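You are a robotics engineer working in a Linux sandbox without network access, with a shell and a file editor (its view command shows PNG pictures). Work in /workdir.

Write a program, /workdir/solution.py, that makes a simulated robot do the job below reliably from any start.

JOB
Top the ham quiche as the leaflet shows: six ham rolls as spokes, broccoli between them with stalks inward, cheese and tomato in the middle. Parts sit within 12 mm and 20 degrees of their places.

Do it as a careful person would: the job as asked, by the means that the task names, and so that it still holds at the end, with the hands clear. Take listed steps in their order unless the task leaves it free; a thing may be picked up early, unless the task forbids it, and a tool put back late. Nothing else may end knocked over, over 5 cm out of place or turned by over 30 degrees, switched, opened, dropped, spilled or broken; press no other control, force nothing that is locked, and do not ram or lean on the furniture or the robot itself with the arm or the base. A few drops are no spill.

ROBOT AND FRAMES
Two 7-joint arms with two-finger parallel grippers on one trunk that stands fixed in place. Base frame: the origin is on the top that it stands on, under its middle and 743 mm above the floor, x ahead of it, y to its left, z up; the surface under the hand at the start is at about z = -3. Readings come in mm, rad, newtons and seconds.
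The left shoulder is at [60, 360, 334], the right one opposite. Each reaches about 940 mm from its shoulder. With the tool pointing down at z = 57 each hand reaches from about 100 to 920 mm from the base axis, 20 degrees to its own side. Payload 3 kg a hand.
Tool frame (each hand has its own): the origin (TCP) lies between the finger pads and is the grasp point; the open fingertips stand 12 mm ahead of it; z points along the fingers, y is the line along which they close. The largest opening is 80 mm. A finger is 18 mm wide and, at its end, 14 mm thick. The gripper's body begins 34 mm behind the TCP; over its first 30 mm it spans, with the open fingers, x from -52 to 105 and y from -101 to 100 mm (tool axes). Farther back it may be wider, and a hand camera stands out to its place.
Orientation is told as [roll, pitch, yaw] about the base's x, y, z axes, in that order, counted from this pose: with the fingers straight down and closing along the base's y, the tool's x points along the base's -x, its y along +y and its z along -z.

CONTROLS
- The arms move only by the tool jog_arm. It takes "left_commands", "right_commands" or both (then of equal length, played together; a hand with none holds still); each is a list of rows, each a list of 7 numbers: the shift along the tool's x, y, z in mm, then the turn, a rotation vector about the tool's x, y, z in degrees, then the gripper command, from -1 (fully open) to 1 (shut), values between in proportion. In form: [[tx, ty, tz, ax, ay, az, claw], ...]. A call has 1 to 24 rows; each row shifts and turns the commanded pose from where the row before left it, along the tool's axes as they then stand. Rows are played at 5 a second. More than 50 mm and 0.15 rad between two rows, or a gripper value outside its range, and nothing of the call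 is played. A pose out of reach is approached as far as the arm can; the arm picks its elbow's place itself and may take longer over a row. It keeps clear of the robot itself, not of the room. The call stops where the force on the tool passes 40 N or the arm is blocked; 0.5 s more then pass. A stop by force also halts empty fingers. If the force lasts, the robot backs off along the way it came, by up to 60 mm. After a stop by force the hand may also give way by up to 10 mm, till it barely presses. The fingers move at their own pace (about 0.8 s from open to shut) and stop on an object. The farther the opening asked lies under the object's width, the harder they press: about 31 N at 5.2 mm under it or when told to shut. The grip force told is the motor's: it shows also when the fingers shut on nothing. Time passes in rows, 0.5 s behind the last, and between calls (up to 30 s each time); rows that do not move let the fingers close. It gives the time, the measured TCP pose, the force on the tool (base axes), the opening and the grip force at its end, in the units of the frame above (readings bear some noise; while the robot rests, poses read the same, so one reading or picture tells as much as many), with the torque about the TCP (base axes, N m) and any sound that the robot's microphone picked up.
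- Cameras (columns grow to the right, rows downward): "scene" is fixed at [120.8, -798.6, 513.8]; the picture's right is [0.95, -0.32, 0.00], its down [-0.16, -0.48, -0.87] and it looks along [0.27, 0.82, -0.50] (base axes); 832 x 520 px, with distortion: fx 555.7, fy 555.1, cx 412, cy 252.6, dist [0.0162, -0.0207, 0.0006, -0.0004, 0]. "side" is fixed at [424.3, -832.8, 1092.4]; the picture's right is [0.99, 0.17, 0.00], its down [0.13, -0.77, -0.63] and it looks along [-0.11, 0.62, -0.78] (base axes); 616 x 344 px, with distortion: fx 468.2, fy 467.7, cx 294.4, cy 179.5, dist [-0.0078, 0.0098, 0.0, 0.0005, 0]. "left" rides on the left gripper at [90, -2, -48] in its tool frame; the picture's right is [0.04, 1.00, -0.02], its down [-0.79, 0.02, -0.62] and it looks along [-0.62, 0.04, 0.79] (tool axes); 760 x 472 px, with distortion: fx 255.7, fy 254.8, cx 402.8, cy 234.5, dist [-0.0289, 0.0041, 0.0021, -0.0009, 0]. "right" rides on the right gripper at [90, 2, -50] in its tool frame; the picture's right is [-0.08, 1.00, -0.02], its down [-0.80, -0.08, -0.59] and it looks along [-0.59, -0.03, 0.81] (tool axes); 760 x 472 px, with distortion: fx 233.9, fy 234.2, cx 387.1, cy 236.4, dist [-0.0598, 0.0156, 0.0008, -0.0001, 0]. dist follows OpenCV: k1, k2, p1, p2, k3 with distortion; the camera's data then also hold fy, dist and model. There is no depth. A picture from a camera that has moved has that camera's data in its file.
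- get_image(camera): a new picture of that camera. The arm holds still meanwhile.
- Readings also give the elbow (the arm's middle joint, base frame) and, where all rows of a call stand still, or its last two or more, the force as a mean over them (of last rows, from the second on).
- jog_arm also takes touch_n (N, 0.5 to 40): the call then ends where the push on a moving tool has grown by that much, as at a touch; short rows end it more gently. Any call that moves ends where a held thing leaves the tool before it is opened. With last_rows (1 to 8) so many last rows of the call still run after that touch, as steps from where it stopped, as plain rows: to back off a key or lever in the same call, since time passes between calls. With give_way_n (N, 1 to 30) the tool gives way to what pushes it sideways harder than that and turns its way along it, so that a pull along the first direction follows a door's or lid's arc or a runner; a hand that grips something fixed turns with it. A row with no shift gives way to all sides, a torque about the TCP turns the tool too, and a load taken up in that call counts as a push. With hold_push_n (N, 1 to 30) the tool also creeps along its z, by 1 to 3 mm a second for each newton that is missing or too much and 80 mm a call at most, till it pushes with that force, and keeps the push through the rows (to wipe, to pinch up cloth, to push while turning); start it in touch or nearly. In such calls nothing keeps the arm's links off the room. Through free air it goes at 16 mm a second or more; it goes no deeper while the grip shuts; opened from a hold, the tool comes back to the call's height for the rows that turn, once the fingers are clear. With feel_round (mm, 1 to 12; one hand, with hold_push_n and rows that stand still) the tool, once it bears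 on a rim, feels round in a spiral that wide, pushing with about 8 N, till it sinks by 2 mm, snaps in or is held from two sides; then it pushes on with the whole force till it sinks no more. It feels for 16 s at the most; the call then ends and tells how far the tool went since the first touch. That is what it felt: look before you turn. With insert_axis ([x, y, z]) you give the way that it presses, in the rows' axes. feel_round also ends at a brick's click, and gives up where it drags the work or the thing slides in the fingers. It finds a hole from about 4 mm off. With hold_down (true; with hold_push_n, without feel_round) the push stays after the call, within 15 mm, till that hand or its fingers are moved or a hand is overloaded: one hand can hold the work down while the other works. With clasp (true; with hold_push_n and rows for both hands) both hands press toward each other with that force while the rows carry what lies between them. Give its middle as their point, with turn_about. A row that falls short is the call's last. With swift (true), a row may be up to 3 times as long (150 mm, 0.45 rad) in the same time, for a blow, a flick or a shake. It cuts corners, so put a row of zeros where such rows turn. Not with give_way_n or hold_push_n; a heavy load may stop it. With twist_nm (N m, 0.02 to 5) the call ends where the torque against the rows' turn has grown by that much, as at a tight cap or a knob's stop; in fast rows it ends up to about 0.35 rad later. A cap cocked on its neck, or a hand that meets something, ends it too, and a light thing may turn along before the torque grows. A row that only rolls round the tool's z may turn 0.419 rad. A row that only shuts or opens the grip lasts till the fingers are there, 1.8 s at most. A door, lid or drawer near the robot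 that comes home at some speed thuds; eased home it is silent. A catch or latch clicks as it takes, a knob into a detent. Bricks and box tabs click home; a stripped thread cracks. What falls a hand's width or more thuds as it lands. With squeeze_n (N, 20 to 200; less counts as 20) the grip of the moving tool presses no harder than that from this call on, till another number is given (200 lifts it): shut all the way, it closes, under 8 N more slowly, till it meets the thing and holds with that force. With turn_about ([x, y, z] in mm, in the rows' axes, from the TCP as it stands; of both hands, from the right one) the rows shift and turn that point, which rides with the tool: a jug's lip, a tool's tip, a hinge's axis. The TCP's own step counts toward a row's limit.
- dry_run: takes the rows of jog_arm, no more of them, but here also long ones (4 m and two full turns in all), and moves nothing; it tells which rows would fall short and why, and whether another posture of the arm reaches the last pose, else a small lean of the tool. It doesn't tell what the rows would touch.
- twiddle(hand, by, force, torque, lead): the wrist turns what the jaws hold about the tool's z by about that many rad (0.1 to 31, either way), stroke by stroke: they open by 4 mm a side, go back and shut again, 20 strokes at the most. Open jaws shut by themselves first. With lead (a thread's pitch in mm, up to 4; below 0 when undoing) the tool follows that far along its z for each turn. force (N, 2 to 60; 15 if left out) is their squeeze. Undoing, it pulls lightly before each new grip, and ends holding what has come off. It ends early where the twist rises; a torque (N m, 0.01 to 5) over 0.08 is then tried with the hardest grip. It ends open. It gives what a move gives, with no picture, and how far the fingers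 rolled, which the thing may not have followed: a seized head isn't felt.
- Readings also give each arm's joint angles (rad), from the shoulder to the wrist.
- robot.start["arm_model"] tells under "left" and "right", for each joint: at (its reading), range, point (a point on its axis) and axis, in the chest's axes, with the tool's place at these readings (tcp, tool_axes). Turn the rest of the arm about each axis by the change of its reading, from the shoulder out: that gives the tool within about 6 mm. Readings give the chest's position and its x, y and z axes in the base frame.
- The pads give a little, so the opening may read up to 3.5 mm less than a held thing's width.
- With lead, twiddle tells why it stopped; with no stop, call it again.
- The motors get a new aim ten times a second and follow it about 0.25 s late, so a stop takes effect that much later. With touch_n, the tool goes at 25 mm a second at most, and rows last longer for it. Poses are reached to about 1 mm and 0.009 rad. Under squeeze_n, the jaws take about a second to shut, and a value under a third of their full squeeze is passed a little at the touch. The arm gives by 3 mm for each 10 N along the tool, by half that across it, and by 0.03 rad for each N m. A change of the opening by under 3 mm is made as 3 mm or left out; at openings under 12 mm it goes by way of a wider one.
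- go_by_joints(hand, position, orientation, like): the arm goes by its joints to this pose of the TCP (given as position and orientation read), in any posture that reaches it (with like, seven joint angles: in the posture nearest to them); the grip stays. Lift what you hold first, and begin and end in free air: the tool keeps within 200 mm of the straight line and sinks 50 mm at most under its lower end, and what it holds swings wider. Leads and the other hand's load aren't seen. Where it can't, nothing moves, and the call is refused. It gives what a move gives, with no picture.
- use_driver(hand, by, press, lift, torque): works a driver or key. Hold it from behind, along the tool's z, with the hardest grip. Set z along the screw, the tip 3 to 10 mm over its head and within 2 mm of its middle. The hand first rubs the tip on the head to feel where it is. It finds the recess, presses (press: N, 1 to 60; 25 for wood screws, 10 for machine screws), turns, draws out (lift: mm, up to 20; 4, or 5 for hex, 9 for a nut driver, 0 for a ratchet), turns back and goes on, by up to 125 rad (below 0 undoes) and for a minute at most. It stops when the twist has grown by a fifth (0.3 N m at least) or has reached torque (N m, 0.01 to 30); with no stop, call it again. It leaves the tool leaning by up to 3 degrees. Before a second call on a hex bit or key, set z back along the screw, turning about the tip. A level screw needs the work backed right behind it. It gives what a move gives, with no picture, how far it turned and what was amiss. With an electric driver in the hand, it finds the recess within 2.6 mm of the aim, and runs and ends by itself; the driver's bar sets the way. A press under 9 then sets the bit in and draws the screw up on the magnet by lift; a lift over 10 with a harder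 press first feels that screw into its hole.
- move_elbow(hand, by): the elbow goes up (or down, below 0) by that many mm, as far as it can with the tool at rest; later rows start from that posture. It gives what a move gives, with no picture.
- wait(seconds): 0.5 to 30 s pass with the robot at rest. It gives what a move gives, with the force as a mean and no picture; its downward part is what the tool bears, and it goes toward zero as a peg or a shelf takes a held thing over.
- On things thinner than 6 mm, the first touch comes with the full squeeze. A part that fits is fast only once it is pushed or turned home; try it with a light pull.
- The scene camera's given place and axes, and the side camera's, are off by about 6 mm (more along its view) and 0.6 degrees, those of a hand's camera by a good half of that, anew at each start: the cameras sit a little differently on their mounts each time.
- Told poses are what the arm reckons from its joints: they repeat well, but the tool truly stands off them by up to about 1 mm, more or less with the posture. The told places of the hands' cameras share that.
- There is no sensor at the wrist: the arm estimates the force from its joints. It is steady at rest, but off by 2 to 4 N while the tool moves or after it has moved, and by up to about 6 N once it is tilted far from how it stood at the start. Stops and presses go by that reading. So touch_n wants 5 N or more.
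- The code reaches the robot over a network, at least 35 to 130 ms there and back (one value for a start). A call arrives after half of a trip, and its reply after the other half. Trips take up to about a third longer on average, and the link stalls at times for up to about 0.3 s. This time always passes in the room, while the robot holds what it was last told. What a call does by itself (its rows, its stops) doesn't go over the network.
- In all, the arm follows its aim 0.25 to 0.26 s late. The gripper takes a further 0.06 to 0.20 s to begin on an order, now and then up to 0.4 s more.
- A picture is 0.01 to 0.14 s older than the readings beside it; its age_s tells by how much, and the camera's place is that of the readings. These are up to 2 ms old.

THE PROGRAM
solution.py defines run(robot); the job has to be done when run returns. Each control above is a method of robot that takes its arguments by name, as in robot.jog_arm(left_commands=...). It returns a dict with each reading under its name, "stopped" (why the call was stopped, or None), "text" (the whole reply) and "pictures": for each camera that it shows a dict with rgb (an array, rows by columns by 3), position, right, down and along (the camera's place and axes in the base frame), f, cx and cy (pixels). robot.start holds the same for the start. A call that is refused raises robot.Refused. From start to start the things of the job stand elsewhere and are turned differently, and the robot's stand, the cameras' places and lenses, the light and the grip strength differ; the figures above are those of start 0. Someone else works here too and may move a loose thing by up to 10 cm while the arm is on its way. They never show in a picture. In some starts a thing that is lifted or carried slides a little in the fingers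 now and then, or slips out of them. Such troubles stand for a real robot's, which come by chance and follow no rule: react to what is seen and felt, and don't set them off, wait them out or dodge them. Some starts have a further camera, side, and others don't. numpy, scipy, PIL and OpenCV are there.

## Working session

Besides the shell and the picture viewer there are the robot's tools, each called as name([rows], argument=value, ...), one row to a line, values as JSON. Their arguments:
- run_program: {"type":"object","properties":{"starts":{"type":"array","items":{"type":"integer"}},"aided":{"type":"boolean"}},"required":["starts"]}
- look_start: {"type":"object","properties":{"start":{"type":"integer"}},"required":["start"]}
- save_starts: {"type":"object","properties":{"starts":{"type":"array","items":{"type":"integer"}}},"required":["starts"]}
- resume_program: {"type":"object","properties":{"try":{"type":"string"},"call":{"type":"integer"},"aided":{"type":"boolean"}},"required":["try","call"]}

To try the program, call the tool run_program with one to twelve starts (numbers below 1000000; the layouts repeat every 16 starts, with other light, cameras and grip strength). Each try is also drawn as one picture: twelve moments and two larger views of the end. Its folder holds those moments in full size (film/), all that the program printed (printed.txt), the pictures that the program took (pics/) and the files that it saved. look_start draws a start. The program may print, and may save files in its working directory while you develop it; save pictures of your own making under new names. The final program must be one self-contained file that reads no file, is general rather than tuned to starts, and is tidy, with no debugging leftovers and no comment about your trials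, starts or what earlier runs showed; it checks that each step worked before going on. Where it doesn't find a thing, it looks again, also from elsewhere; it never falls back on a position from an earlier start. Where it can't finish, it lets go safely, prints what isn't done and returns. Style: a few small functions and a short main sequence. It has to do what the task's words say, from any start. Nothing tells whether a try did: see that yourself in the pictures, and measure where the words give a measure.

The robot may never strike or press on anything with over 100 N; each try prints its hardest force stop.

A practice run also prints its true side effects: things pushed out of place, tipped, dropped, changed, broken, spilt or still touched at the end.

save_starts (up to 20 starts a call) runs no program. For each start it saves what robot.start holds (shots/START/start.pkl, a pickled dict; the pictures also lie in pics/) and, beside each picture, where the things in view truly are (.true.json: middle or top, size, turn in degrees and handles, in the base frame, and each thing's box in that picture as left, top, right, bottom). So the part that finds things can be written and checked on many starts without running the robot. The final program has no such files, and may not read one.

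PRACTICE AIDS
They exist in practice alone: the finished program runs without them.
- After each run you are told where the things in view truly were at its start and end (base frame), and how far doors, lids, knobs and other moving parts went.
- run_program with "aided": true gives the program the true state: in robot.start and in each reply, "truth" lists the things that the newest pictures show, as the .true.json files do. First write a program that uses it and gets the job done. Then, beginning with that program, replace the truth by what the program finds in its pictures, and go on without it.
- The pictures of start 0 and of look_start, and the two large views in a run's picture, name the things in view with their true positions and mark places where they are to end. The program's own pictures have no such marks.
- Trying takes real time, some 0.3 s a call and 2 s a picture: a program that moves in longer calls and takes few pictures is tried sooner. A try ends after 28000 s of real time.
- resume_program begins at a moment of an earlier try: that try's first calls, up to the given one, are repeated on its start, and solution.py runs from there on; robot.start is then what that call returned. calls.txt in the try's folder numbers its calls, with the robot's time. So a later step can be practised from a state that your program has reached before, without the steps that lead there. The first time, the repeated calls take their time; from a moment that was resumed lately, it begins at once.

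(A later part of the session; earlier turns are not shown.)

```bash
cd /workdir && sed -n 1,480p core.py
```

```text
"""Tops the ham quiche in the leaflet's order: cheese, florets, ham rolls, tomato.

Lengths are mm and angles degrees, in the base frame. A hand's pose is
[x, y, z, yaw, pitch], where pitch leans the hand about its closing line.
"""
from collections import namedtuple
from dataclasses import dataclass, replace
from itertools import combinations, product

import cv2
import numpy as np
from numpy.linalg import norm
from scipy import ndimage
from scipy.optimize import least_squares
from scipy.spatial import cKDTree
from scipy.spatial.transform import Rotation


class Trouble(Exception):
    """A step did not go as planned."""


# ---------------------------------------------------------------- geometry

def wrap(angle, period=360):
    return (angle + period / 2) % period - period / 2


def turned(points, yaw):
    cos, sin = np.cos(np.radians(yaw)), np.sin(np.radians(yaw))
    return np.asarray(points, float) @ [[cos, sin, 0], [-sin, cos, 0], [0, 0, 1]]


def apart(a, b):
    """Distance as seen from above."""
    return norm(np.asarray(a)[..., :2] - np.asarray(b)[..., :2], axis=-1)


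def bearing(start, goal):
    return np.degrees(np.arctan2(goal[1] - start[1], goal[0] - start[0]))


def grid(middle, count, step):
    """A level square of points, count steps to each side of middle."""
    x, y = np.mgrid[-count:count + 1, -count:count + 1] * step
    return np.dstack([x, y, 0 * x]) + np.asarray(middle, float)


def axes(pose):
    return Rotation.from_euler("yz", [pose[4], pose[3]], degrees=True).as_matrix() * [-1, 1, -1]


def standing(*rings):
    """A body round the z axis, from (radius, z)."""
    a = np.linspace(0, 2 * np.pi, 64, endpoint=False)
    return np.array([np.c_[r * np.cos(a), r * np.sin(a), z + 0 * a] for r, z in rings])


def lying(*rings):
    """A body round the x axis, from (x, half width, half height)."""
    a = np.linspace(0, 2 * np.pi, 24, endpoint=False)
    return np.array([np.c_[x + 0 * a, w * np.cos(a), h * np.sin(a)] for x, w, h in rings])


# ---------------------------------------------------------------- the things

# A pinch `along` the part's axis from its middle, with the hand turned from that axis.
Grip = namedtuple("Grip", "along turn width risk")


@dataclass(eq=False, repr=False)
class Kind:
    name: str
    shape: np.ndarray       # rings of points round its middle
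    level: float            # height of its middle over what it lies on
    hue: tuple = (-200, 200)
    saturation: tuple = (-1, 2)
    brightness: tuple = (-1, 2)
    smoothness: float = 0   # how much edges that cross its length count against a match
    least: float = .53      # the score that a match needs
    period: int = 1         # the turn after which it looks the same
    grips: list = ()
    squeeze: float = 0      # the jaws are asked to close this far under its width; 0 if it bears their shutting
    count: int = 1
    radius: float = 0       # of its places on the quiche
    azimuth: float = 0      # of the first of them


@dataclass(eq=False)
class Thing:
    kind: Kind
    at: np.ndarray
    yaw: float = 0
    score: float = 0

    def spot(self, along):
        return self.at + turned([along, 0, 0], self.yaw)

    def surface(self):
        rings = self.kind.shape
        return self.at + turned(np.linspace(rings[:-1], rings[1:], 30 // len(rings)), self.yaw).reshape(-1, 3)

    def near(self, other, distance, angle):
        return apart(self.at, other.at) < distance and abs(wrap(self.yaw - other.yaw, self.kind.period)) < angle


def of(kind, things):
    return [thing for thing in things if thing.kind is kind]


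def round_grips(width):
    return [Grip(0, turn, width, 0) for turn in range(0, 180, 15)]


CHEESE = Kind("cheese round", standing((21, -5.5), (21, 5.5)), 6.5,
              saturation=(-1, .3), brightness=(.35, 2), least=.57, grips=round_grips(42.2), squeeze=3.2)
TOMATO = Kind("tomato half", standing((15, -8.5), (14.5, -3), (11, 3.5), (4, 8.5)), 8.5,
              hue=(-11, 21), saturation=(.62, 2), grips=round_grips(29), squeeze=5)
FLORET = Kind("broccoli floret", lying((-19.5, 4.5, 4.5), (-7, 4.5, 4.5), (0, 8, 6), (4, 12.5, 8), (9, 13.7, 8.5),
                                       (15, 11, 7), (19.5, 4, 3)) - [0, 0, 1.5], 8.5,
              hue=(52, 118), saturation=(.3, 2), brightness=(-1, .9), period=360, count=6, radius=59.5,
              grips=[Grip(5.5, 0, 26.7, 0), Grip(5.5, 10, 26.7, 2), Grip(5.5, -10, 26.7, 2), Grip(0, 90, 38.5, 3),
                     Grip(8, 30, 25.5, 10), Grip(8, -30, 25.5, 10), Grip(-12, 0, 9.2, 12)])
HAM = Kind("ham roll", lying((-26, 8.7, 8), (26, 8.7, 8)), 8,
           hue=(-37, 27), saturation=(.03, .65), smoothness=.7, least=.58, period=180, count=6, radius=54, azimuth=30,
           grips=[Grip(along, 0, 18.5, abs(along) / 5) for along in (0, 10, -10)], squeeze=3.2)
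QUICHE = Kind("quiche", standing((84.5, 0), (84.5, 0)), 22.5, hue=(-55, 15), saturation=(.15, 2))
TIN_RIM = Kind("rim of the tin", standing((116, 0), (116, 0)), 41.5)
PLATE = Kind("plate", standing((135.5, 0), (135.5, 0)), 24, hue=(162, 212), saturation=(.35, 2), least=.38)
BOARD = Kind("board", np.array([[(130, 95, z), (-130, 95, z), (-130, -95, z), (130, -95, z)] for z in (-5, 5)]), 5,
             hue=(93, 177), saturation=(.1, 2), least=.42, period=180)
ORDER = CHEESE, FLORET, HAM, TOMATO

FILLING = 26.5                                                      # its height over the table
PROFILES = {QUICHE: ([86, 88, 95, 98, 118], [FILLING, 28.5, 43.5, 47, 47]),  # radii, heights
            PLATE: ([95, 101, 112, 136], [4, 10, 25, 25])}
OUTSET = {FLORET: 3.5, HAM: 2}  # they go this much farther out, to leave room for the fingers and the cheese
LEEWAY = 43                     # a dish may be left this far from where it stood
DISH = {CHEESE: BOARD, FLORET: PLATE, HAM: BOARD, TOMATO: BOARD}


# ---------------------------------------------------------------- seeing

CLEAR_ROWS = 300    # the fingers show in the rows below


def slopes(image):
    return cv2.Sobel(image, cv2.CV_32F, 1, 0, scale=1 / 8) + 1j * cv2.Sobel(image, cv2.CV_32F, 0, 1, scale=1 / 8)


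def features(rgb, kind):
    """For each pixel its edge (direction as a doubled angle, and strength) and how well its colour suits kind."""
    rgb = cv2.GaussianBlur(rgb.astype(np.float32), (0, 0), .8)
    slope = slopes(np.log(rgb + 15))
    edge = (slope ** 2).sum(2) / ((abs(slope) ** 2).sum(2) + .004)
    hue, saturation, brightness = cv2.split(cv2.cvtColor(rgb / 255, cv2.COLOR_RGB2HSV))
    margins = [(np.ptp(kind.hue) / 2 - abs(wrap(hue - np.mean(kind.hue)))) / 100,
               saturation - kind.saturation[0], kind.saturation[1] - saturation,
               brightness - kind.brightness[0], kind.brightness[1] - brightness]
    colour = np.clip(.5 + 10 * np.min(margins, 0), 0, 1)
    return np.dstack([edge.real, edge.imag, abs(edge), colour]).astype(np.float32)


def template(kind, yaw, slant, count, step):
    """Weights for features() that score 1 on a perfect outline of kind, seen at a slant."""
    rings = turned(kind.shape, yaw)
    rings = (rings[..., :2] - rings[..., 2:] * slant)[..., ::-1] / step + count
    rings = np.int32(np.round((3 * rings + 1) * 16))
    inside = np.zeros((6 * count + 3,) * 2, np.float32)
    for pair in zip(rings, rings[1:]):
        cv2.fillConvexPoly(inside, cv2.convexHull(np.vstack(pair)), 1, shift=4)
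    inside = cv2.resize(inside, (2 * count + 1,) * 2, interpolation=cv2.INTER_AREA)
    outside = cv2.dilate(inside, np.ones((7, 7))) - inside
    edge = slopes(cv2.GaussianBlur(inside, (0, 0), .6)) ** 2
    core = cv2.erode(inside, np.ones((3, 3)))
    grain = kind.smoothness * core / core.sum()
    edge = edge / abs(edge).sum() + grain * np.exp(-2j * np.radians(yaw))
    colour = inside / inside.sum() - .6 * outside / outside.sum()
    return np.dstack([edge.real, edge.imag, -grain, colour]).astype(np.float32) / 2


class View:
    """A picture of a hand camera, whose told place and axes are put right by `mount`."""

    def __init__(self, picture, mount):
        self.rgb, self.dist = picture["rgb"], np.array(picture["dist"], float)
        self.lens = np.array([[picture["f"], 0, picture["cx"]], [0, picture["fy"], picture["cy"]], [0, 0, 1]])
        told = np.array([picture["right"], picture["down"], picture["along"]]).T
        self.eye = picture["position"] + told @ mount[:3]
        self.axes = told @ Rotation.from_rotvec(mount[3:], degrees=True).as_matrix()

    def pixels(self, points):
        ray = (points - self.eye) @ self.axes
        flat = ray[..., :2] / np.maximum(ray[..., 2:], 1)
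        r2 = np.minimum((flat ** 2).sum(-1, keepdims=True), 5)
        (k1, k2), skew = self.dist[:2], self.dist[[3, 2]]
        flat = flat * (1 + k1 * r2 + k2 * r2 ** 2 + 2 * flat @ skew[:, None]) + r2 * skew
        return np.float32(flat * self.lens.diagonal()[:2] + self.lens[:2, 2])

    def slant(self, point):
        return (self.eye - point)[:2] / (self.eye - point)[2]

    def sees(self, point):
        column, row = self.pixels(point)
        return 25 < column < self.rgb.shape[1] - 25 and 15 < row < CLEAR_ROWS and norm(self.slant(point)) < 1.2

    def features(self, points, kind):
        return features(cv2.remap(self.rgb, self.pixels(points), None, cv2.INTER_LINEAR), kind)

    def matches(self, kind, middle, reach, step, least=-1):
        """What looks like kind within reach of middle and level with it, the best first."""
        size = int((norm(kind.shape, axis=2).max() + 6) / step) + 4
        points = grid(middle, reach // step + size, step)
        seen, points = self.features(points, kind), points[size:-size, size:-size]
        yaws = np.arange(0, kind.period, 4 if kind is BOARD else 6 * step)
        scores = np.array([cv2.matchTemplate(seen, template(kind, yaw, self.slant(middle), size, step), cv2.TM_CCORR)
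                           for yaw in yaws])
        best, found = scores.max(0), []
        for i, j in np.argwhere((best == ndimage.maximum_filter(best, 30 // step)) & (best > least)):
            rows, columns = slice(max(i - 3, 0), i + 4), slice(max(j - 3, 0), j + 4)
            yaw = yaws[scores[:, i, j].argmax()]
            turns = wrap(yaws - yaw, kind.period)
            weights = np.exp((scores[:, rows, columns] - best[i, j]) / .03) * (abs(turns) < 20)[:, None, None]
            weights = weights / weights.sum(dtype=float)
            found.append(Thing(kind, np.tensordot(weights.sum(0), points[rows, columns]),
                               yaw + weights.sum((1, 2)) @ turns, best[i, j]))
        return sorted(found, key=lambda thing: -thing.score)

    def refit(self, thing):
        return self.matches(thing.kind, thing.at, 18, 1)[0]


def distinct(things):
    """Of things that share a spot, the best."""
    kept = []
    for thing in sorted(things, key=lambda thing: -thing.score):
        if all(apart(thing.at, other.at) > 16 for other in kept):
            kept.append(thing)
    return kept


def triangulate(views, guess):
    """The guess, fitted in the views most nearly above it. It scores 0 unless two of them agree."""
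    views = sorted((view for view in views if view.sees(guess.at)), key=lambda view: norm(view.slant(guess.at)))
    fits = sorted(((view, view.refit(guess)) for view in views[:4]), key=lambda pair: -pair[1].score)
    fits = [(view, fit) for view, fit in fits[:3] if fit.score > .85 * guess.kind.least]
    if len(fits) < 2:
        return replace(guess, score=0)
    lines = np.vstack([np.c_[np.eye(2), -view.slant(fit.at)] for view, fit in fits] + [[0, 0, .05]])
    shifts = np.concatenate([(fit.at - guess.at)[:2] for _, fit in fits] + [[0]])
    shift = np.linalg.lstsq(lines, shifts, rcond=None)[0]
    agreed = abs(lines @ shift - shifts).max() < 4 and abs(shift[2]) < 15
    best, second = fits[0][1], fits[1][1]
    return replace(best, at=guess.at + shift, score=agreed * (best.score + second.score) / 2)


def shared_spots(pictures):
    """Rows of: the numbers of two pictures and, in each camera's axes, the ray to a spot that both show."""
    sift, found, rows = cv2.SIFT_create(2000, contrastThreshold=.015), [], []
    for view in (View(picture, np.zeros(6)) for picture in pictures):
        spots, looks = sift.detectAndCompute(view.rgb[:CLEAR_ROWS], None)
        flat = cv2.undistortPoints(cv2.KeyPoint_convert(spots) - .25, view.lens, view.dist)[:, 0]
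        found.append((np.c_[flat, np.ones(len(flat))], looks))
    for (i, (rays_i, looks_i)), (j, (rays_j, looks_j)) in combinations(enumerate(found), 2):
        rows += [(i, j, *rays_i[a.queryIdx], *rays_j[a.trainIdx])
                 for a, b in cv2.BFMatcher().knnMatch(looks_i, looks_j, k=2) if a.distance < .7 * b.distance]
    return np.array(rows)


def calibrate(pictures):
    """The camera mount that makes the rays to shared spots meet, and the points where they do."""
    def meet(mount):
        views = [View(picture, mount) for picture in pictures]
        eyes, turns = np.array([view.eye for view in views]), np.array([view.axes for view in views])
        i, j = spots[:, :2].astype(int).T
        a, b = np.einsum("nij,nj->ni", turns[i], spots[:, 2:5]), np.einsum("nij,nj->ni", turns[j], spots[:, 5:])
        across, way = np.cross(a, b), eyes[j] - eyes[i]
        points = eyes[i] + a * ((np.cross(way, b) * across).sum(1) / (across ** 2).sum(1))[:, None]
        depth = norm(points - eyes[i], axis=1) + norm(points - eyes[j], axis=1)
        return (way * across).sum(1) / norm(across, axis=1) * 500 / depth, points

    spots = shared_spots(pictures)
    miss, points = meet(np.zeros(6))
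    spots = spots[(abs(miss) < 15) & (points[:, 2] > -60) & (points[:, 2] < 280)]
    mount = least_squares(lambda mount: np.r_[meet(mount)[0], mount / [3, 3, 3, .3, .3, .3]],
                          np.zeros(6), loss="soft_l1", f_scale=.3).x
    miss, points = meet(mount)
    return mount, points[abs(miss) < 1]


# ---------------------------------------------------------------- the arms

FEET = {"left": (60, 360), "right": (60, -360)}
# The hand as boxes in tool axes, each reaching back from its z.
FINGER = (9.5, 14.5, 12.5), (11, 21, -8), (11, 28, -17)                # half width, thickness, z
BODY = ((-17, 17, 101, -34), (-33, 33, 104, -50), (-52, 0, 18, -45),   # x from, x to, half of y, z
        (0, 108, 22, -34), (-60, 60, 60, -110))


def room(pose, opening, points):
    """How far the nearest of the points is from the hand."""
    x, y, z = ((points - pose[:3]) @ axes(pose)).T
    out = abs(y) - opening / 2
    boxes = [(abs(x) - half, -out, out - thick, z - end) for half, thick, end in FINGER]
    boxes += [(low - x, x - high, abs(y) - half, z - end) for low, high, half, end in BODY]
    return np.max(boxes, axis=1).min(initial=30)


class Arm:
    def __init__(self, robot, name):
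        self.robot, self.name, self.reply = robot, name, robot.start
        self.foot, self.side = FEET[name], np.sign(FEET[name][1])
        self.ready = np.array([350, 330 * self.side, 390, 0, 5.])
        self.parked = np.array([230, 650 * self.side, 400, 60 * self.side, 0.])
        self.home = np.array([330, -10 * self.side, 175, 0, 0.])    # here the upper arm stands upright
        self.opening, self.mount = 80, np.zeros(6)
        self.failed = []    # the holds tried since one last worked
        self.adopt_reading()

    def read(self, what):
        return np.array(self.reply[f"{self.name}_{what}"])

    def adopt_reading(self):
        roll, pitch, yaw = self.read("orientation")
        self.pose = self.unwound([*self.read("position"), np.degrees(yaw), np.degrees(pitch)])
        self.axes = Rotation.from_euler("xyz", [roll, pitch, yaw]).as_matrix() * [-1, 1, -1]

    def twist(self, pose):
        """How far the wrist is turned from the middle of its range."""
        return wrap(pose[3] - bearing(self.foot, pose) + 45 * self.side)

    def unwound(self, pose):
        return np.array([*pose[:3], bearing(self.foot, pose) - 45 * self.side + self.twist(pose), pose[4]])

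    def may_reach(self, pose):
        x, y, z = (pose[:3] - [*self.foot, 334]) @ axes(pose)
        shoulder_to_wrist = np.hypot(np.hypot(x, y) - 88, z - 207)
        return 214 < shoulder_to_wrist < 712 and abs(self.twist(pose)) + abs(pose[4]) < 150

    def rows(self, poses):
        rows, place, frame = [], self.pose[:3], self.axes
        for pose in poses:
            turn = Rotation.from_matrix(frame.T @ axes(pose)).as_rotvec(degrees=True)
            rows.append(np.r_[(pose[:3] - place) @ frame, turn, 1 - self.opening / 40].tolist())
            place, frame = pose[:3], axes(pose)
        return {f"{self.name}_commands": rows}

    def reaches(self, way):
        return "every row is in reach" in self.robot.dry_run(**self.rows(way))["text"]

    def jog(self, poses, **options):
        self.reply = self.robot.jog_arm(**self.rows(poses), **options)
        self.pose, self.axes = poses[-1], axes(poses[-1])
        if self.reply["stopped"] or norm(self.read("position") - self.pose[:3]) > 12:
            self.adopt_reading()
            raise Trouble((self.reply["stopped"] or f"the {self.name} arm fell short").split(";")[0])

    def move(self, *way, step=45, **options):
        poses = [self.pose]
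        for goal in map(self.unwound, way):
            change = goal - poses[-1]
            count = int(np.ceil(max(norm(change[:3]) / step, norm(change[3:]) / 7.5)))
            poses += list(np.linspace(poses[-1], goal, count + 1)[1:])
        poses = poses[1:] + poses[-1:] * 2
        for first in range(0, len(poses), 24):
            self.jog(poses[first:first + 24], **options)

    def straighten(self, pose):
        """Goes to pose by the joints, into the posture that has the elbow on top."""
        heading = np.radians(bearing(self.foot, pose)) * self.side
        self.reply = self.robot.go_by_joints(hand=self.name, position=pose[:3].tolist(),
                                             orientation=np.radians([0, pose[4], pose[3]]).tolist(),
                                             like=[-heading, 0, 0, 2.5, 0, 1, -heading])
        self.adopt_reading()

    def lower(self, pose, slack):
        """Goes down to pose, or to a light touch at most slack above it."""
        back = self.pose[:3] - pose[:3]
        self.move(pose + np.r_[28 * back / norm(back), 0, 0])
        lag = np.r_[self.pose[:3] - self.read("position"), 0, 0]
        try:
            self.move(pose + lag, step=2, touch_n=7)
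        except Trouble:
            if self.pose[2] > pose[2] + slack:
                raise

    def set_jaws(self, opening, **options):
        self.opening = float(np.clip(opening, 0, 80))
        self.jog([self.pose], **options)

    def holds(self):
        return self.read("grip_width") > 3 and self.read("grip_force") > 1.5

    def pinch(self, width, squeeze):
        """Whether the jaws closed on something of this width. A soft part would not bear even the lowest squeeze_n."""
        self.set_jaws(width - squeeze if squeeze else 0, squeeze_n=200 if squeeze else 20)
        return self.holds() and abs(self.read("grip_width") + 2 - width) < 4

    def picture(self):
        return self.robot.get_image(camera=self.name)["pictures"][self.name]

    def look(self):
        return View(self.picture(), self.mount)

    def tour(self, poses):
        """Pictures from those of the poses that are in reach."""
        pictures = []
        for pose in map(self.unwound, poses):
            if self.reaches(np.linspace(self.pose, pose, 8)):
                self.move(pose)
                pictures.append(self.picture())
        return pictures


# ---------------------------------------------------------------- what lies where

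class Scene:
    def __init__(self):
        self.table = 0.
        self.dishes = {}                # the quiche, the plate and the board
        self.laid = []                  # parts on the quiche
        self.sighted = []               # what looks like a part elsewhere
        self.glimpsed = []              # what may be a floret half under the plate
        self.tall = np.zeros((0, 3))    # points on the leaflet and other tall things
        self.phase = 0.                 # how the pattern is turned

    @property
    def middle(self):
        return self.dishes[QUICHE].at

    @property
    def loose(self):
        """The likeliest of the sighted parts, as many as the quiche lacks."""
        sighted = sorted(self.sighted, key=lambda part: (self.may_be_print(part), -part.score))
        return [part for kind in ORDER for part in of(kind, sighted)[:kind.count - len(of(kind, self.laid))]]

    def ground(self, points, dishes=None):
        """Height of the table, the dishes and the robot's feet at these points."""
        heights = [140. * (apart(points, foot) < 72) for foot in FEET.values()]
        for dish in dishes or self.dishes.values():
            if dish.kind is BOARD:
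                heights.append(10. * (abs(turned(points - dish.at, -dish.yaw))[..., :2] < [130, 95]).all(-1))
            else:
                heights.append(np.interp(apart(points, dish.at), *PROFILES[dish.kind], right=0))
        return self.table + np.max(heights, 0)

    def obstacles(self, middle, part=None):
        """Points of everything round middle but the part."""
        points = np.vstack([grid(middle, 25, 2).reshape(-1, 3), grid(middle, 25, 8).reshape(-1, 3)])
        points[:, 2] = self.ground(points)
        walls = [points - [0, 0, depth] for depth in (0, 10, 20, 35, 60, 90, 120)]
        parts = [other.surface() + [0, 0, 2.5] for other in self.loose + self.laid if other is not part]
        points = np.vstack(walls + parts)
        return points[points[:, 2] > self.table]

    def covered(self, part):
        """Whether it lies under the rim of a dish."""
        return self.ground(part.surface()).max() > part.at[2] + 14

    def take_heights(self, clouds):
        """Finds the table's height and the tall things from the points that each camera saw."""
        self.table = np.mean([np.median(cloud[apart(cloud, self.middle) < 70, 2]) for cloud in clouds]) + 1 - FILLING
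        points = np.vstack(clouds)
        tall = points[(points[:, 2] > 60) & (points[:, 0] > 150) & (self.ground(points) == self.table)]
        self.tall = tall[cKDTree(tall).query_ball_point(tall, 30, return_length=True) > 10]

    def take_stock(self, views, side):
        self.find_dishes(views, side)
        self.find_loose(views, side)

    def find_dishes(self, views, side):
        for kind in QUICHE, PLATE, BOARD:
            found = [(dish, view) for view in views
                     for dish in view.matches(kind, [300, view.eye[1], self.table + kind.level], 240, 4, kind.least)
                     if view.sees(dish.at)]
            if found:
                dish, view = max(found, key=lambda pair: pair[0].score - .2 * norm(pair[1].slant(pair[0].at)))
                dish, known = view.matches(kind, dish.at, 12, 2)[0], self.dishes.get(kind)
                if not known or dish.score > known.score - (.15 if dish.at[1] * side > 0 else -.15):
                    self.dishes[kind] = dish
```

```bash
cd /workdir && sed -n 481,940p core.py
```

```text
    def find_loose(self, views, side):
        """Finds the parts that lie on one side of the table."""
        found = []
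        for kind in ORDER:
            guesses = distinct(guess for view in views
                               for guess in view.matches(kind, [*view.eye[:2], self.table + 13], 300, 2, .4)
                               if apart(guess.at, self.middle) > 105 and guess.at[1] * side > -30)
            found += [triangulate(views, guess) for guess in guesses[:kind.count + 10]]
            if kind is FLORET:
                self.glimpsed = guesses + [guess for guess in self.glimpsed if guess.at[1] * side < 0]
        found = [part for part in found if part.score > part.kind.least and (apart(self.tall, part.at) > 40).all()]
        for part in found:
            floor = self.ground(part.surface())
            part.at[2] = np.clip(part.at[2] - part.kind.level, floor.min(), floor.max()) + part.kind.level
        self.sighted = distinct(found + [part for part in self.sighted if part.at[1] * side < 0])

    def may_be_print(self, part):
        """The plate's printed fruit can pass for anything but a floret."""
        return part.kind is not FLORET and PLATE in self.dishes and apart(part.at, self.dishes[PLATE].at) < 135

    def check_quiche(self, view, outlines):
        """The middle of the first of these outlines that shows where the quiche should be."""
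        for outline in outlines:
            found = view.matches(outline, [*self.middle[:2], self.table + outline.level], 60, 2)[0]
            if apart(found.at, self.middle) < 10:
                return found.at
        raise Trouble("the quiche is not where it was")

    def find_laid(self, view):
        self.middle[:2], self.laid = self.check_quiche(view, [TIN_RIM])[:2], []
        for kind in ORDER:
            guesses = view.matches(kind, [*self.middle[:2], self.places(kind)[0].at[2]], 105, 1, .3)
            fits = [view.refit(guess) for guess in guesses if apart(guess.at, self.middle) < 105]
            on_filling = .35 if kind is HAM else .45    # ham has the filling's colour
            self.laid += distinct(part for part in fits if part.score > kind.least
                                  or (part.score > on_filling and apart(part.at, self.middle) < 78))[:kind.count]
        self.follow_turn()

    def follow_turn(self):
        """Turns the pattern along if the laid parts show that the quiche was turned."""
        turns = [wrap(part.yaw - part.kind.azimuth - self.phase, 60) for part in self.laid if part.kind.radius]
        common = np.exp(6j * np.radians(turns)).sum()
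        if abs(common) > max(1.8, .7 * len(turns)) and abs(np.angle(common, deg=True)) > 6 * 6:
            self.phase += np.angle(common, deg=True) / 6

    def places(self, kind, farther=0):
        height = self.table + FILLING + kind.level + (2 * CHEESE.level if kind is TOMATO else 0)
        yaws = self.phase + kind.azimuth + 60 * np.arange(kind.count)
        return [Thing(kind, turned([kind.radius + farther, 0, 0], yaw) + [*self.middle[:2], height], yaw)
                for yaw in yaws]

    def sits(self, part, place):
        """Until the ham comes there is room to correct a part, so the limits are tighter."""
        limits = (11, 18) if of(HAM, self.laid) else (8.5 if part.kind.radius else 5.5, 11)
        return part.kind is place.kind and part.near(place, *limits)

    def open_places(self, kind):
        """Where parts of kind are still to be put."""
        aims = self.places(kind, OUTSET.get(kind, 0))
        return [aim for aim, place in zip(aims, self.places(kind))
                if not any(self.sits(part, place) for part in self.laid)]

    def spare(self, kind):
        """The parts of kind that lie badly on the quiche, or else those off it, the hardest to reach first."""
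        astray = [part for part in of(kind, self.laid)
                  if not any(self.sits(part, place) for place in self.places(kind))]
        return astray or sorted(of(kind, self.loose), key=lambda part: apart(part.at, list(FEET.values())).min())

    def resting_spots(self, part):
        """Free, flat spots for the part on its dish."""
        others, spots = [other.at for other in self.loose if other is not part], []
        for dish in of(DISH[part.kind], self.dishes.values()):
            for point in grid(dish.at, 3, 30).reshape(-1, 3):
                floor = self.ground(grid(point, 1, 28))
                if floor.min() == floor.max() > self.table and all(apart(point, at) > 50 for at in others):
                    at = np.array([*point[:2], floor.max() + part.kind.level])
                    spots += [Thing(part.kind, at, yaw) for yaw in range(0, part.kind.period, 30)]
        return [spot for spot in spots if not spot.near(part, 40, 45)]

    def wanted_near(self, dish, kind, stand):
        """Spots beside the dish, or under the rim as it first stood, where a part of kind lies or may be hidden."""
        parts = of(kind, self.loose)
        if any(self.table < self.ground(part.at, [dish]) < part.at[2] for part in parts):
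            return []   # what lies on the dish comes first
        spots = [part.at for part in parts if apart(part.at, dish.at) < 230]
        if kind is FLORET and len(parts + of(kind, self.laid)) < kind.count:
            spots += [guess.at for guess in self.glimpsed if 112 < apart(guess.at, dish.at) < 175][:2]
            spots += [stand + turned([125, 0, 0], yaw) for yaw in range(0, 360, 45)]
        return spots

    def slide_goals(self, dish, kind, stands):
        """Where the dish may go to leave such spots barer than it has so far, the best first."""
        others = [other for other in self.dishes.values() if other is not dish]
        in_the_way = np.vstack([self.tall, *(part.at for part in self.loose if DISH[part.kind] is not dish.kind)])
        spots, found = self.wanted_near(dish, kind, stands[0]), []
        distances, turn = ((LEEWAY, 60, 80), 15) if dish.kind is PLATE else ((LEEWAY,), 90)
        for distance, yaw in product(distances, range(0, 360, turn)):
            goal = stands[0] + turned([distance, 0, 0], dish.yaw + yaw)
            gains = [max(apart(spot, goal) - apart(spot, stands).max(), 0) for spot in spots]
            if (max(gains, default=0) > 10 and (apart(in_the_way, goal) > 175).all()
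                    and self.ground(replace(dish, at=goal).surface(), others).max() == self.table):
                found.append((distance, -sum(gains) - apart(goal, self.middle) / 10, goal))
        return [goal for *_, goal in sorted(found, key=lambda entry: entry[:2])]

    def above(self, pose):
        """The pose at carrying height: straight up or, where the arms' feet leave no room, back along the fingers."""
        up = -axes(pose)[:, 2] if pose[0] < FEET["left"][0] else np.array([0, 0, 1])
        return pose + np.r_[up / up[2] * max(self.table + 90 - pose[2], 0), 0, 0]

    def route(self, arm, start, goal):
        """A way to above goal: the hand turns upright in a lane between the robot and the leaflet."""
        start, goal = arm.unwound(self.above(start)), arm.unwound(self.above(goal))
        lane = np.linspace(start, goal, 6) * [1, 1, 1, 1, 0]
        round_foot = arm.foot[0] + np.sqrt(np.maximum(305 ** 2 - (lane[:, 1] - arm.foot[1]) ** 2, 0))
        lane[:, 0] = np.maximum(round_foot, np.clip(self.middle[0], 275, 350))
        return [start, *lane, goal]

    def allows(self, arm, pose):
        """Whether the pose may be in reach and keeps off the leaflet and what stands behind it."""
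        wrist = pose[:3] - 300 * axes(pose)[:, 2]
        return (arm.may_reach(pose) and arm.may_reach(self.above(pose))
                and wrist[0] < max(self.middle[0] + 200, pose[0] + 1)
                and room(pose, 80, self.tall[apart(self.tall, pose) < 300]) > 15)


# ---------------------------------------------------------------- choosing a hold

Hold = namedtuple("Hold", "grip flip pitch lift ahead")     # the fingertips' lift, and their shift across the pinch
Move = namedtuple("Move", "part hold pick_room place place_room")
PITCHES = 0, 10, 20, -15, 30, 40, 48, 53


def hand_pose(hold, part):
    """Where the hand is when it has this hold on the part."""
    yaw, lean = part.yaw + hold.grip.turn + hold.flip, np.radians(hold.pitch)
    height = hold.lift - part.kind.level + 12.6 * np.cos(lean) + 9 * abs(np.sin(lean))
    return np.array([*(part.spot(hold.grip.along) + turned([hold.ahead, 0, height], yaw)), yaw, hold.pitch])


def bite(hold, part):
    """How far inside the edge of the pads the pinched spot lies."""
    pose = hand_pose(hold, part)
    x, _, z = (part.spot(hold.grip.along) - pose[:3]) @ axes(pose)
    return min(9 - abs(x), 12.5 - z)


def room_for(hold, part, obstacles):
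    tips = part.at[2] - part.kind.level + hold.lift
    return room(hand_pose(hold, part), hold.grip.width, obstacles[obstacles[:, 2] > tips - 1])


def holds(scene, arm, part, most_risk):
    """The holds for which there is room, each with that room, the least risky first."""
    obstacles, found = scene.obstacles(part.at, part), []
    least_room = -2 if part in scene.laid else 1.5
    overhang = part.at[2] - part.kind.level - scene.ground(part.surface()).min()
    lifts = [5] if part.kind is HAM else np.arange(5, 2 - np.clip(overhang, 0, 8), -2.5)
    for hold in map(Hold._make, product(part.kind.grips, (0, 180), PITCHES, lifts, (0, 3, -3, 6, -6))):
        pose, depth = hand_pose(hold, part), bite(hold, part)
        if depth > 1.5 and scene.allows(arm, pose) and (free := room_for(hold, part, obstacles)) > least_room:
            step = np.ptp(scene.ground(pose[:3] + np.outer([-.5, .5], hold.grip.width * axes(pose)[:, 1])))
            repeats = sum((old.grip == hold.grip) + (old[1:3] == hold[1:3]) for old in arm.failed)
            awkward = abs(hold.pitch) / 15 + abs(hold.ahead) / 8 + abs(arm.twist(pose)) / 200
            found.append((hold.grip.risk + awkward + 8 / depth + step / 2 + 40 / (free + 3) + repeats, hold, free))
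    return [(hold, free) for risk, hold, free in sorted(found) if risk < most_risk]


def set_downs(scene, arm, hold, targets):
    """The hand's poses that put the held part on one of the targets, each with its room, the best first.

    Where the fingers do not fit between the neighbours, they stay just above them.
    """
    found = []
    for target, obstacles in targets:
        for turn in range(0, 360, max(target.kind.period, 30)):
            if not scene.allows(arm, hand_pose(hold, replace(target, yaw=target.yaw + turn))):
                continue
            for height in 1, 4, 7, 10, 13, 15:
                goal = replace(target, at=target.at + [0, 0, height], yaw=target.yaw + turn)
                if (free := room_for(hold, goal, obstacles)) > 3:
                    pose = hand_pose(hold, goal)
                    awkward = (abs(arm.twist(pose)) + 2 * apart(goal.at, scene.middle)) / 100
                    found.append((15 / free + height / 2 + awkward, pose, free))
                    break
    return [(pose, free) for _, pose, free in sorted(found, key=lambda entry: entry[0])]


def stopovers(scene, arms, part):
    """The resting spots from which some arm, as upright as may be, can likely take the part on to an open place."""
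    targets = [(place, scene.obstacles(place.at, part)) for place in scene.open_places(part.kind)]
    for pitch in 0, 20, 40:
        plain = [Hold(grip, flip, pitch, 5, 0) for grip in part.kind.grips if not grip.risk for flip in (0, 180)]
        onward = [(arm, hold) for arm, hold in product(arms, plain) if set_downs(scene, arm, hold, targets)]
        if spots := [spot for spot in scene.resting_spots(part)
                     if any(scene.allows(arm, hand_pose(hold, spot)) for arm, hold in onward)]:
            return spots
    return []


def pushes(scene, arm, dish, goal):
    """The hand's first and last poses that slide a dish to goal: the plate from inside, the board from behind."""
    way = bearing(dish.at, goal)
    out, height = (90, 27) if dish.kind is PLATE else (turned(dish.surface() - dish.at, -way)[:, 0].min() - 11, 17)
    for pitch, flip in product((0, 15, 30), (0, 180)):
        start, end = (np.array([*(at + turned([out - gap, 0, 0], way))[:2], scene.table + height, way + flip, pitch])
                      for at, gap in ((dish.at, 14), (goal, 0)))
        if scene.allows(arm, start) and scene.allows(arm, end) and room(start, 24, scene.obstacles(start[:3])) > 1.5:
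            yield start, end


# ---------------------------------------------------------------- the job

# x, y toward the arm's own side, pitch
SURVEY = ((340, 280, 8), (340, 480, 8), (230, 560, 28), (260, 450, 30),
          (260, 240, 30), (250, 120, 34), (270, -30, 28), (340, 70, 8))


class Cook:
    def __init__(self, robot):
        self.arms = [Arm(robot, name) for name in FEET]
        self.arm = None     # the one at work; the other is parked
        self.scene = Scene()
        self.stale = []     # the arms whose sides need a new survey
        self.stands = {}    # where a dish stood before each push

    def travel(self, goal):
        self.arm.move(*self.scene.route(self.arm, self.arm.pose, goal))

    def use(self, arm):
        """Has this arm at work, in a good posture, and the other one parked."""
        if self.arm and abs(self.arm.read("joint angles")[2]) > .6:
            self.travel(self.arm.home)
            self.arm.straighten(self.arm.home + [0, 0, 90, 0, 0])
        if self.arm and arm is not self.arm:
            self.travel(self.arm.ready)
            self.arm.move(self.arm.parked)
        if arm and arm is not self.arm:
            arm.straighten(arm.ready)
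        self.arm = arm

    def arm_beside(self, point):
        return min(self.arms, key=lambda arm: apart(point, arm.foot))

    def nearest_arms(self, point):
        return sorted(self.arms, key=lambda arm: apart(point, arm.foot) - 150 * (arm is self.arm))

    def facing_quiche(self, distance, yaw, pitch):
        """The pose in which the hand's camera has the quiche in the clear part of its picture."""
        pose = np.array([*self.scene.middle, yaw, pitch])
        pose[:3] -= axes(pose) @ [90 - .47 * distance, 0, .88 * distance - 49]
        return pose

    def survey_pictures(self):
        """Pictures of this arm's side of the table, and from beyond the dishes that stand there."""
        arm, scene = self.arm, self.scene
        arm.opening = 80
        pictures = arm.tour([x, y * arm.side, 320, 0, pitch] for x, y, pitch in SURVEY)
        scene.find_dishes([View(picture, arm.mount) for picture in pictures], arm.side)
        dishes = sorted((dish.at for dish in scene.dishes.values() if dish.at[1] * arm.side > 0),
                        key=lambda at: abs(at[1]))
        return pictures + arm.tour([x + 80, y + aside * arm.side, 320, 0, 0]
                                   for x, y, _ in dishes for aside in (-70, 70))

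    def calibrate_camera(self, pictures):
        """Adds pictures of the quiche and of what stands behind it. Returns the points that all of them show."""
        arm = self.arm
        behind = [[330, self.scene.middle[1] + y * arm.side, 330, 0, -25] for y in (-120, -20, 80)]
        about = [self.facing_quiche(distance, -yaw * arm.side, pitch)
                 for distance, yaw, pitch in ((230, -50, 0), (200, 100, 0), (260, 170, 5), (210, 0, 27))]
        arm.mount, points = calibrate(pictures + arm.tour(behind + about))
        return points

    def set_up(self):
        """Calibrates both hands' cameras and finds the table's height, the dishes, the parts and the leaflet."""
        scene, pictures, clouds = self.scene, {}, {}
        for arm in self.arms:
            arm.move([*arm.pose[:2], 400, 0, 0])
        for arm in self.arms:
            arm.move(arm.ready, arm.parked)
        for arm in 2 * self.arms:
            if arm not in clouds:
                self.use(arm)
                pictures[arm] = self.survey_pictures()
                if QUICHE in scene.dishes:
                    clouds[arm] = self.calibrate_camera(pictures[arm])
        if len(clouds) < 2:
            raise Trouble("no quiche in sight")
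        scene.take_heights(list(clouds.values()))
        for arm in self.arms:
            scene.take_stock([View(picture, arm.mount) for picture in pictures[arm]], arm.side)

    def survey(self, arm):
        self.use(arm)
        self.travel(arm.ready)
        self.scene.take_stock([View(picture, arm.mount) for picture in self.survey_pictures()], arm.side)

    def inspect(self):
        pose = self.facing_quiche(210, 0, 27)
        if norm(self.arm.pose - self.arm.unwound(pose)) > 5:
            self.travel(pose)
            self.arm.set_jaws(80)
        self.scene.find_laid(self.arm.look())

    def let_go(self, gap):
        if self.arm.holds():
            self.arm.set_jaws(self.arm.read("grip_width") + 1 + gap)
        self.arm.move(self.scene.above(self.arm.pose), step=12)

    def pick(self, move):
        """Looks at the part from close by and takes hold of it."""
        arm, width = self.arm, move.hold.grip.width
        arm.opening = width + np.clip(move.pick_room, 5, 14)
        self.travel(hand_pose(move.hold, move.part))
        part = arm.look().refit(move.part)
        if part.score < .62 * move.part.score or not part.near(move.part, 7, 15):
            raise Trouble(f"the {part.kind.name} is not where it was")
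        part.at = (part.at + move.part.at) / 2
        arm.lower(hand_pose(move.hold, part), slack=2.5)
        if not arm.pinch(width, part.kind.squeeze):
            raise Trouble(f"the fingers got no proper hold of the {part.kind.name}")

    def put(self, move):
        """Carries the held part over and lowers it; if that fails, takes it back."""
        arm, scene, origin = self.arm, self.scene, self.arm.pose
        try:
            arm.move(scene.above(origin), step=15)
            self.travel(move.place)
            if apart(move.place, scene.middle) < 100:
                scene.check_quiche(arm.look(), [TIN_RIM, QUICHE])
            if not arm.holds():
                raise Trouble(f"the {move.part.kind.name} slipped out")
            arm.lower(move.place, slack=9)
        except Trouble:
            if arm.holds():
                self.travel(origin)
                arm.lower(origin, slack=30)
            raise

    def plan(self, arm, part, targets, most_risk):
        """A Move of the part to one of the targets that this arm, put to work, can make; or None."""
        scene, out_of_reach = self.scene, set()
        options = holds(scene, arm, part, most_risk)
        targets = [(target, scene.obstacles(target.at, part)) for target in targets if options]
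        for hold, pick_room in options:
            pick, posture = hand_pose(hold, part), (hold.grip.turn, hold.flip, hold.pitch, hold.ahead > 0)
            if posture not in out_of_reach and (ends := set_downs(scene, arm, hold, targets)[:10]):
                self.use(arm)
                way = [*scene.route(arm, arm.pose, pick), pick]
                for place, place_room in ends if arm.reaches(way) else ():
                    if arm.reaches([*way, *scene.route(arm, pick, place), place]):
                        return Move(part, hold, pick_room, place, place_room)
                out_of_reach.add(posture)
        return None

    def find_move(self, kind, most_risk, stopover):
        for part in self.scene.spare(kind):
            targets = stopovers(self.scene, self.arms, part) if stopover else self.scene.open_places(kind)
            for arm in self.nearest_arms(part.at):
                if not self.scene.covered(part) and (move := self.plan(arm, part, targets, most_risk)):
                    return move
        return None

    def transfer(self, kind, most_risk=np.inf, stopover=False):
        """Moves a spare part of kind to an open place, or to a stopover on its dish. False if no arm can."""
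        if not (move := self.find_move(kind, most_risk, stopover)):
            return False
        self.arm.failed.append(move.hold)
        self.stale = [self.arm_beside(move.part.at)]
        try:
            self.pick(move)
            self.scene.sighted = [part for part in self.scene.sighted if part is not move.part]
            self.put(move)
        finally:
            self.let_go(np.clip(move.place_room, 4, 10))
        self.arm.failed = []
        self.stale = [self.arm_beside(move.place)] if apart(move.place, self.scene.middle) > 100 else []
        return True

    def slide(self, dish, goals):
        """Pushes the dish to the first of the goals that an arm can get it to. False if there is none."""
        for goal, arm in product(goals, self.nearest_arms(dish.at)):
            for start, end in pushes(self.scene, arm, dish, goal):
                self.use(arm)
                if arm.reaches([*self.scene.route(arm, arm.pose, start), start, end]):
                    self.stale, arm.opening = [self.arm_beside(dish.at)], 24
                    self.travel(start)
                    arm.lower(start, slack=0)
                    arm.move(end, step=4, touch_n=12)
                    arm.move(end + .1 * (start - end))
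                    return True
        return False

    def make_way(self, kind):
        """Slides a dish away from a part that it hides or keeps the hand from."""
        if not (dish := self.scene.dishes.get(DISH[kind])):
            return False
        self.stands.setdefault(dish.kind, []).append(dish.at)
        return self.slide(dish, self.scene.slide_goals(dish, kind, self.stands[dish.kind]))

    def put_back(self, kind, stand):
        """Pushes a dish that was slid far back to where it stood."""
        for _ in range(4):
            dish = self.scene.dishes[kind]
            if apart(dish.at, stand) < LEEWAY + 2:
                return
            self.slide(dish, stand + turned([[0, 0, 0], [25, 0, 0]], bearing(stand, dish.at)))
            self.survey(self.arm_beside(stand))
        raise Trouble(f"the {kind.name} could not be pushed back")

    def step(self, kind):
        """The least risky step toward filling the places of kind. False if none is left to try."""
        return (any(self.transfer(kind, most_risk) for most_risk in (7.5, 10, 14))
                or self.transfer(kind, 14, stopover=True) or self.make_way(kind)
                or self.transfer(kind) or self.transfer(kind, stopover=True))

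    def complete(self, kind):
        """Fills the places of kind. After trouble, or with nothing left to try, it looks things over anew."""
        stuck = False
        for _ in range(3 * kind.count + 7):
            try:
                while self.stale:
                    self.survey(self.stale.pop(0))
                self.inspect()
                if not self.scene.open_places(kind):
                    return True
                if self.step(kind):
                    stuck = False
                elif stuck:
                    break
                else:
                    stuck, self.stale = True, self.nearest_arms(self.arm.foot)
            except (Trouble, self.arm.robot.Refused) as trouble:
                print(f"{kind.name}: {trouble}; looking again")
                self.stale = self.stale or [self.arm_beside(self.scene.middle)]
        return not self.scene.open_places(kind)


def top_quiche(cook):
    try:
        cook.set_up()
        # The second round puts right what was nudged in the first.
        unfinished = next((kind for kind in 2 * ORDER if not cook.complete(kind)), None)
        for kind, stands in cook.stands.items():
            cook.put_back(kind, stands[0])
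        if unfinished:
            raise Trouble(f"a {unfinished.name} could not be put in its place, and the later steps were left out")
    finally:
        cook.use(None)


def run(robot):
    try:
        top_quiche(Cook(robot))
        print("The quiche is topped.")
    except (Trouble, robot.Refused) as trouble:
        print(f"Not done: {trouble}")
```

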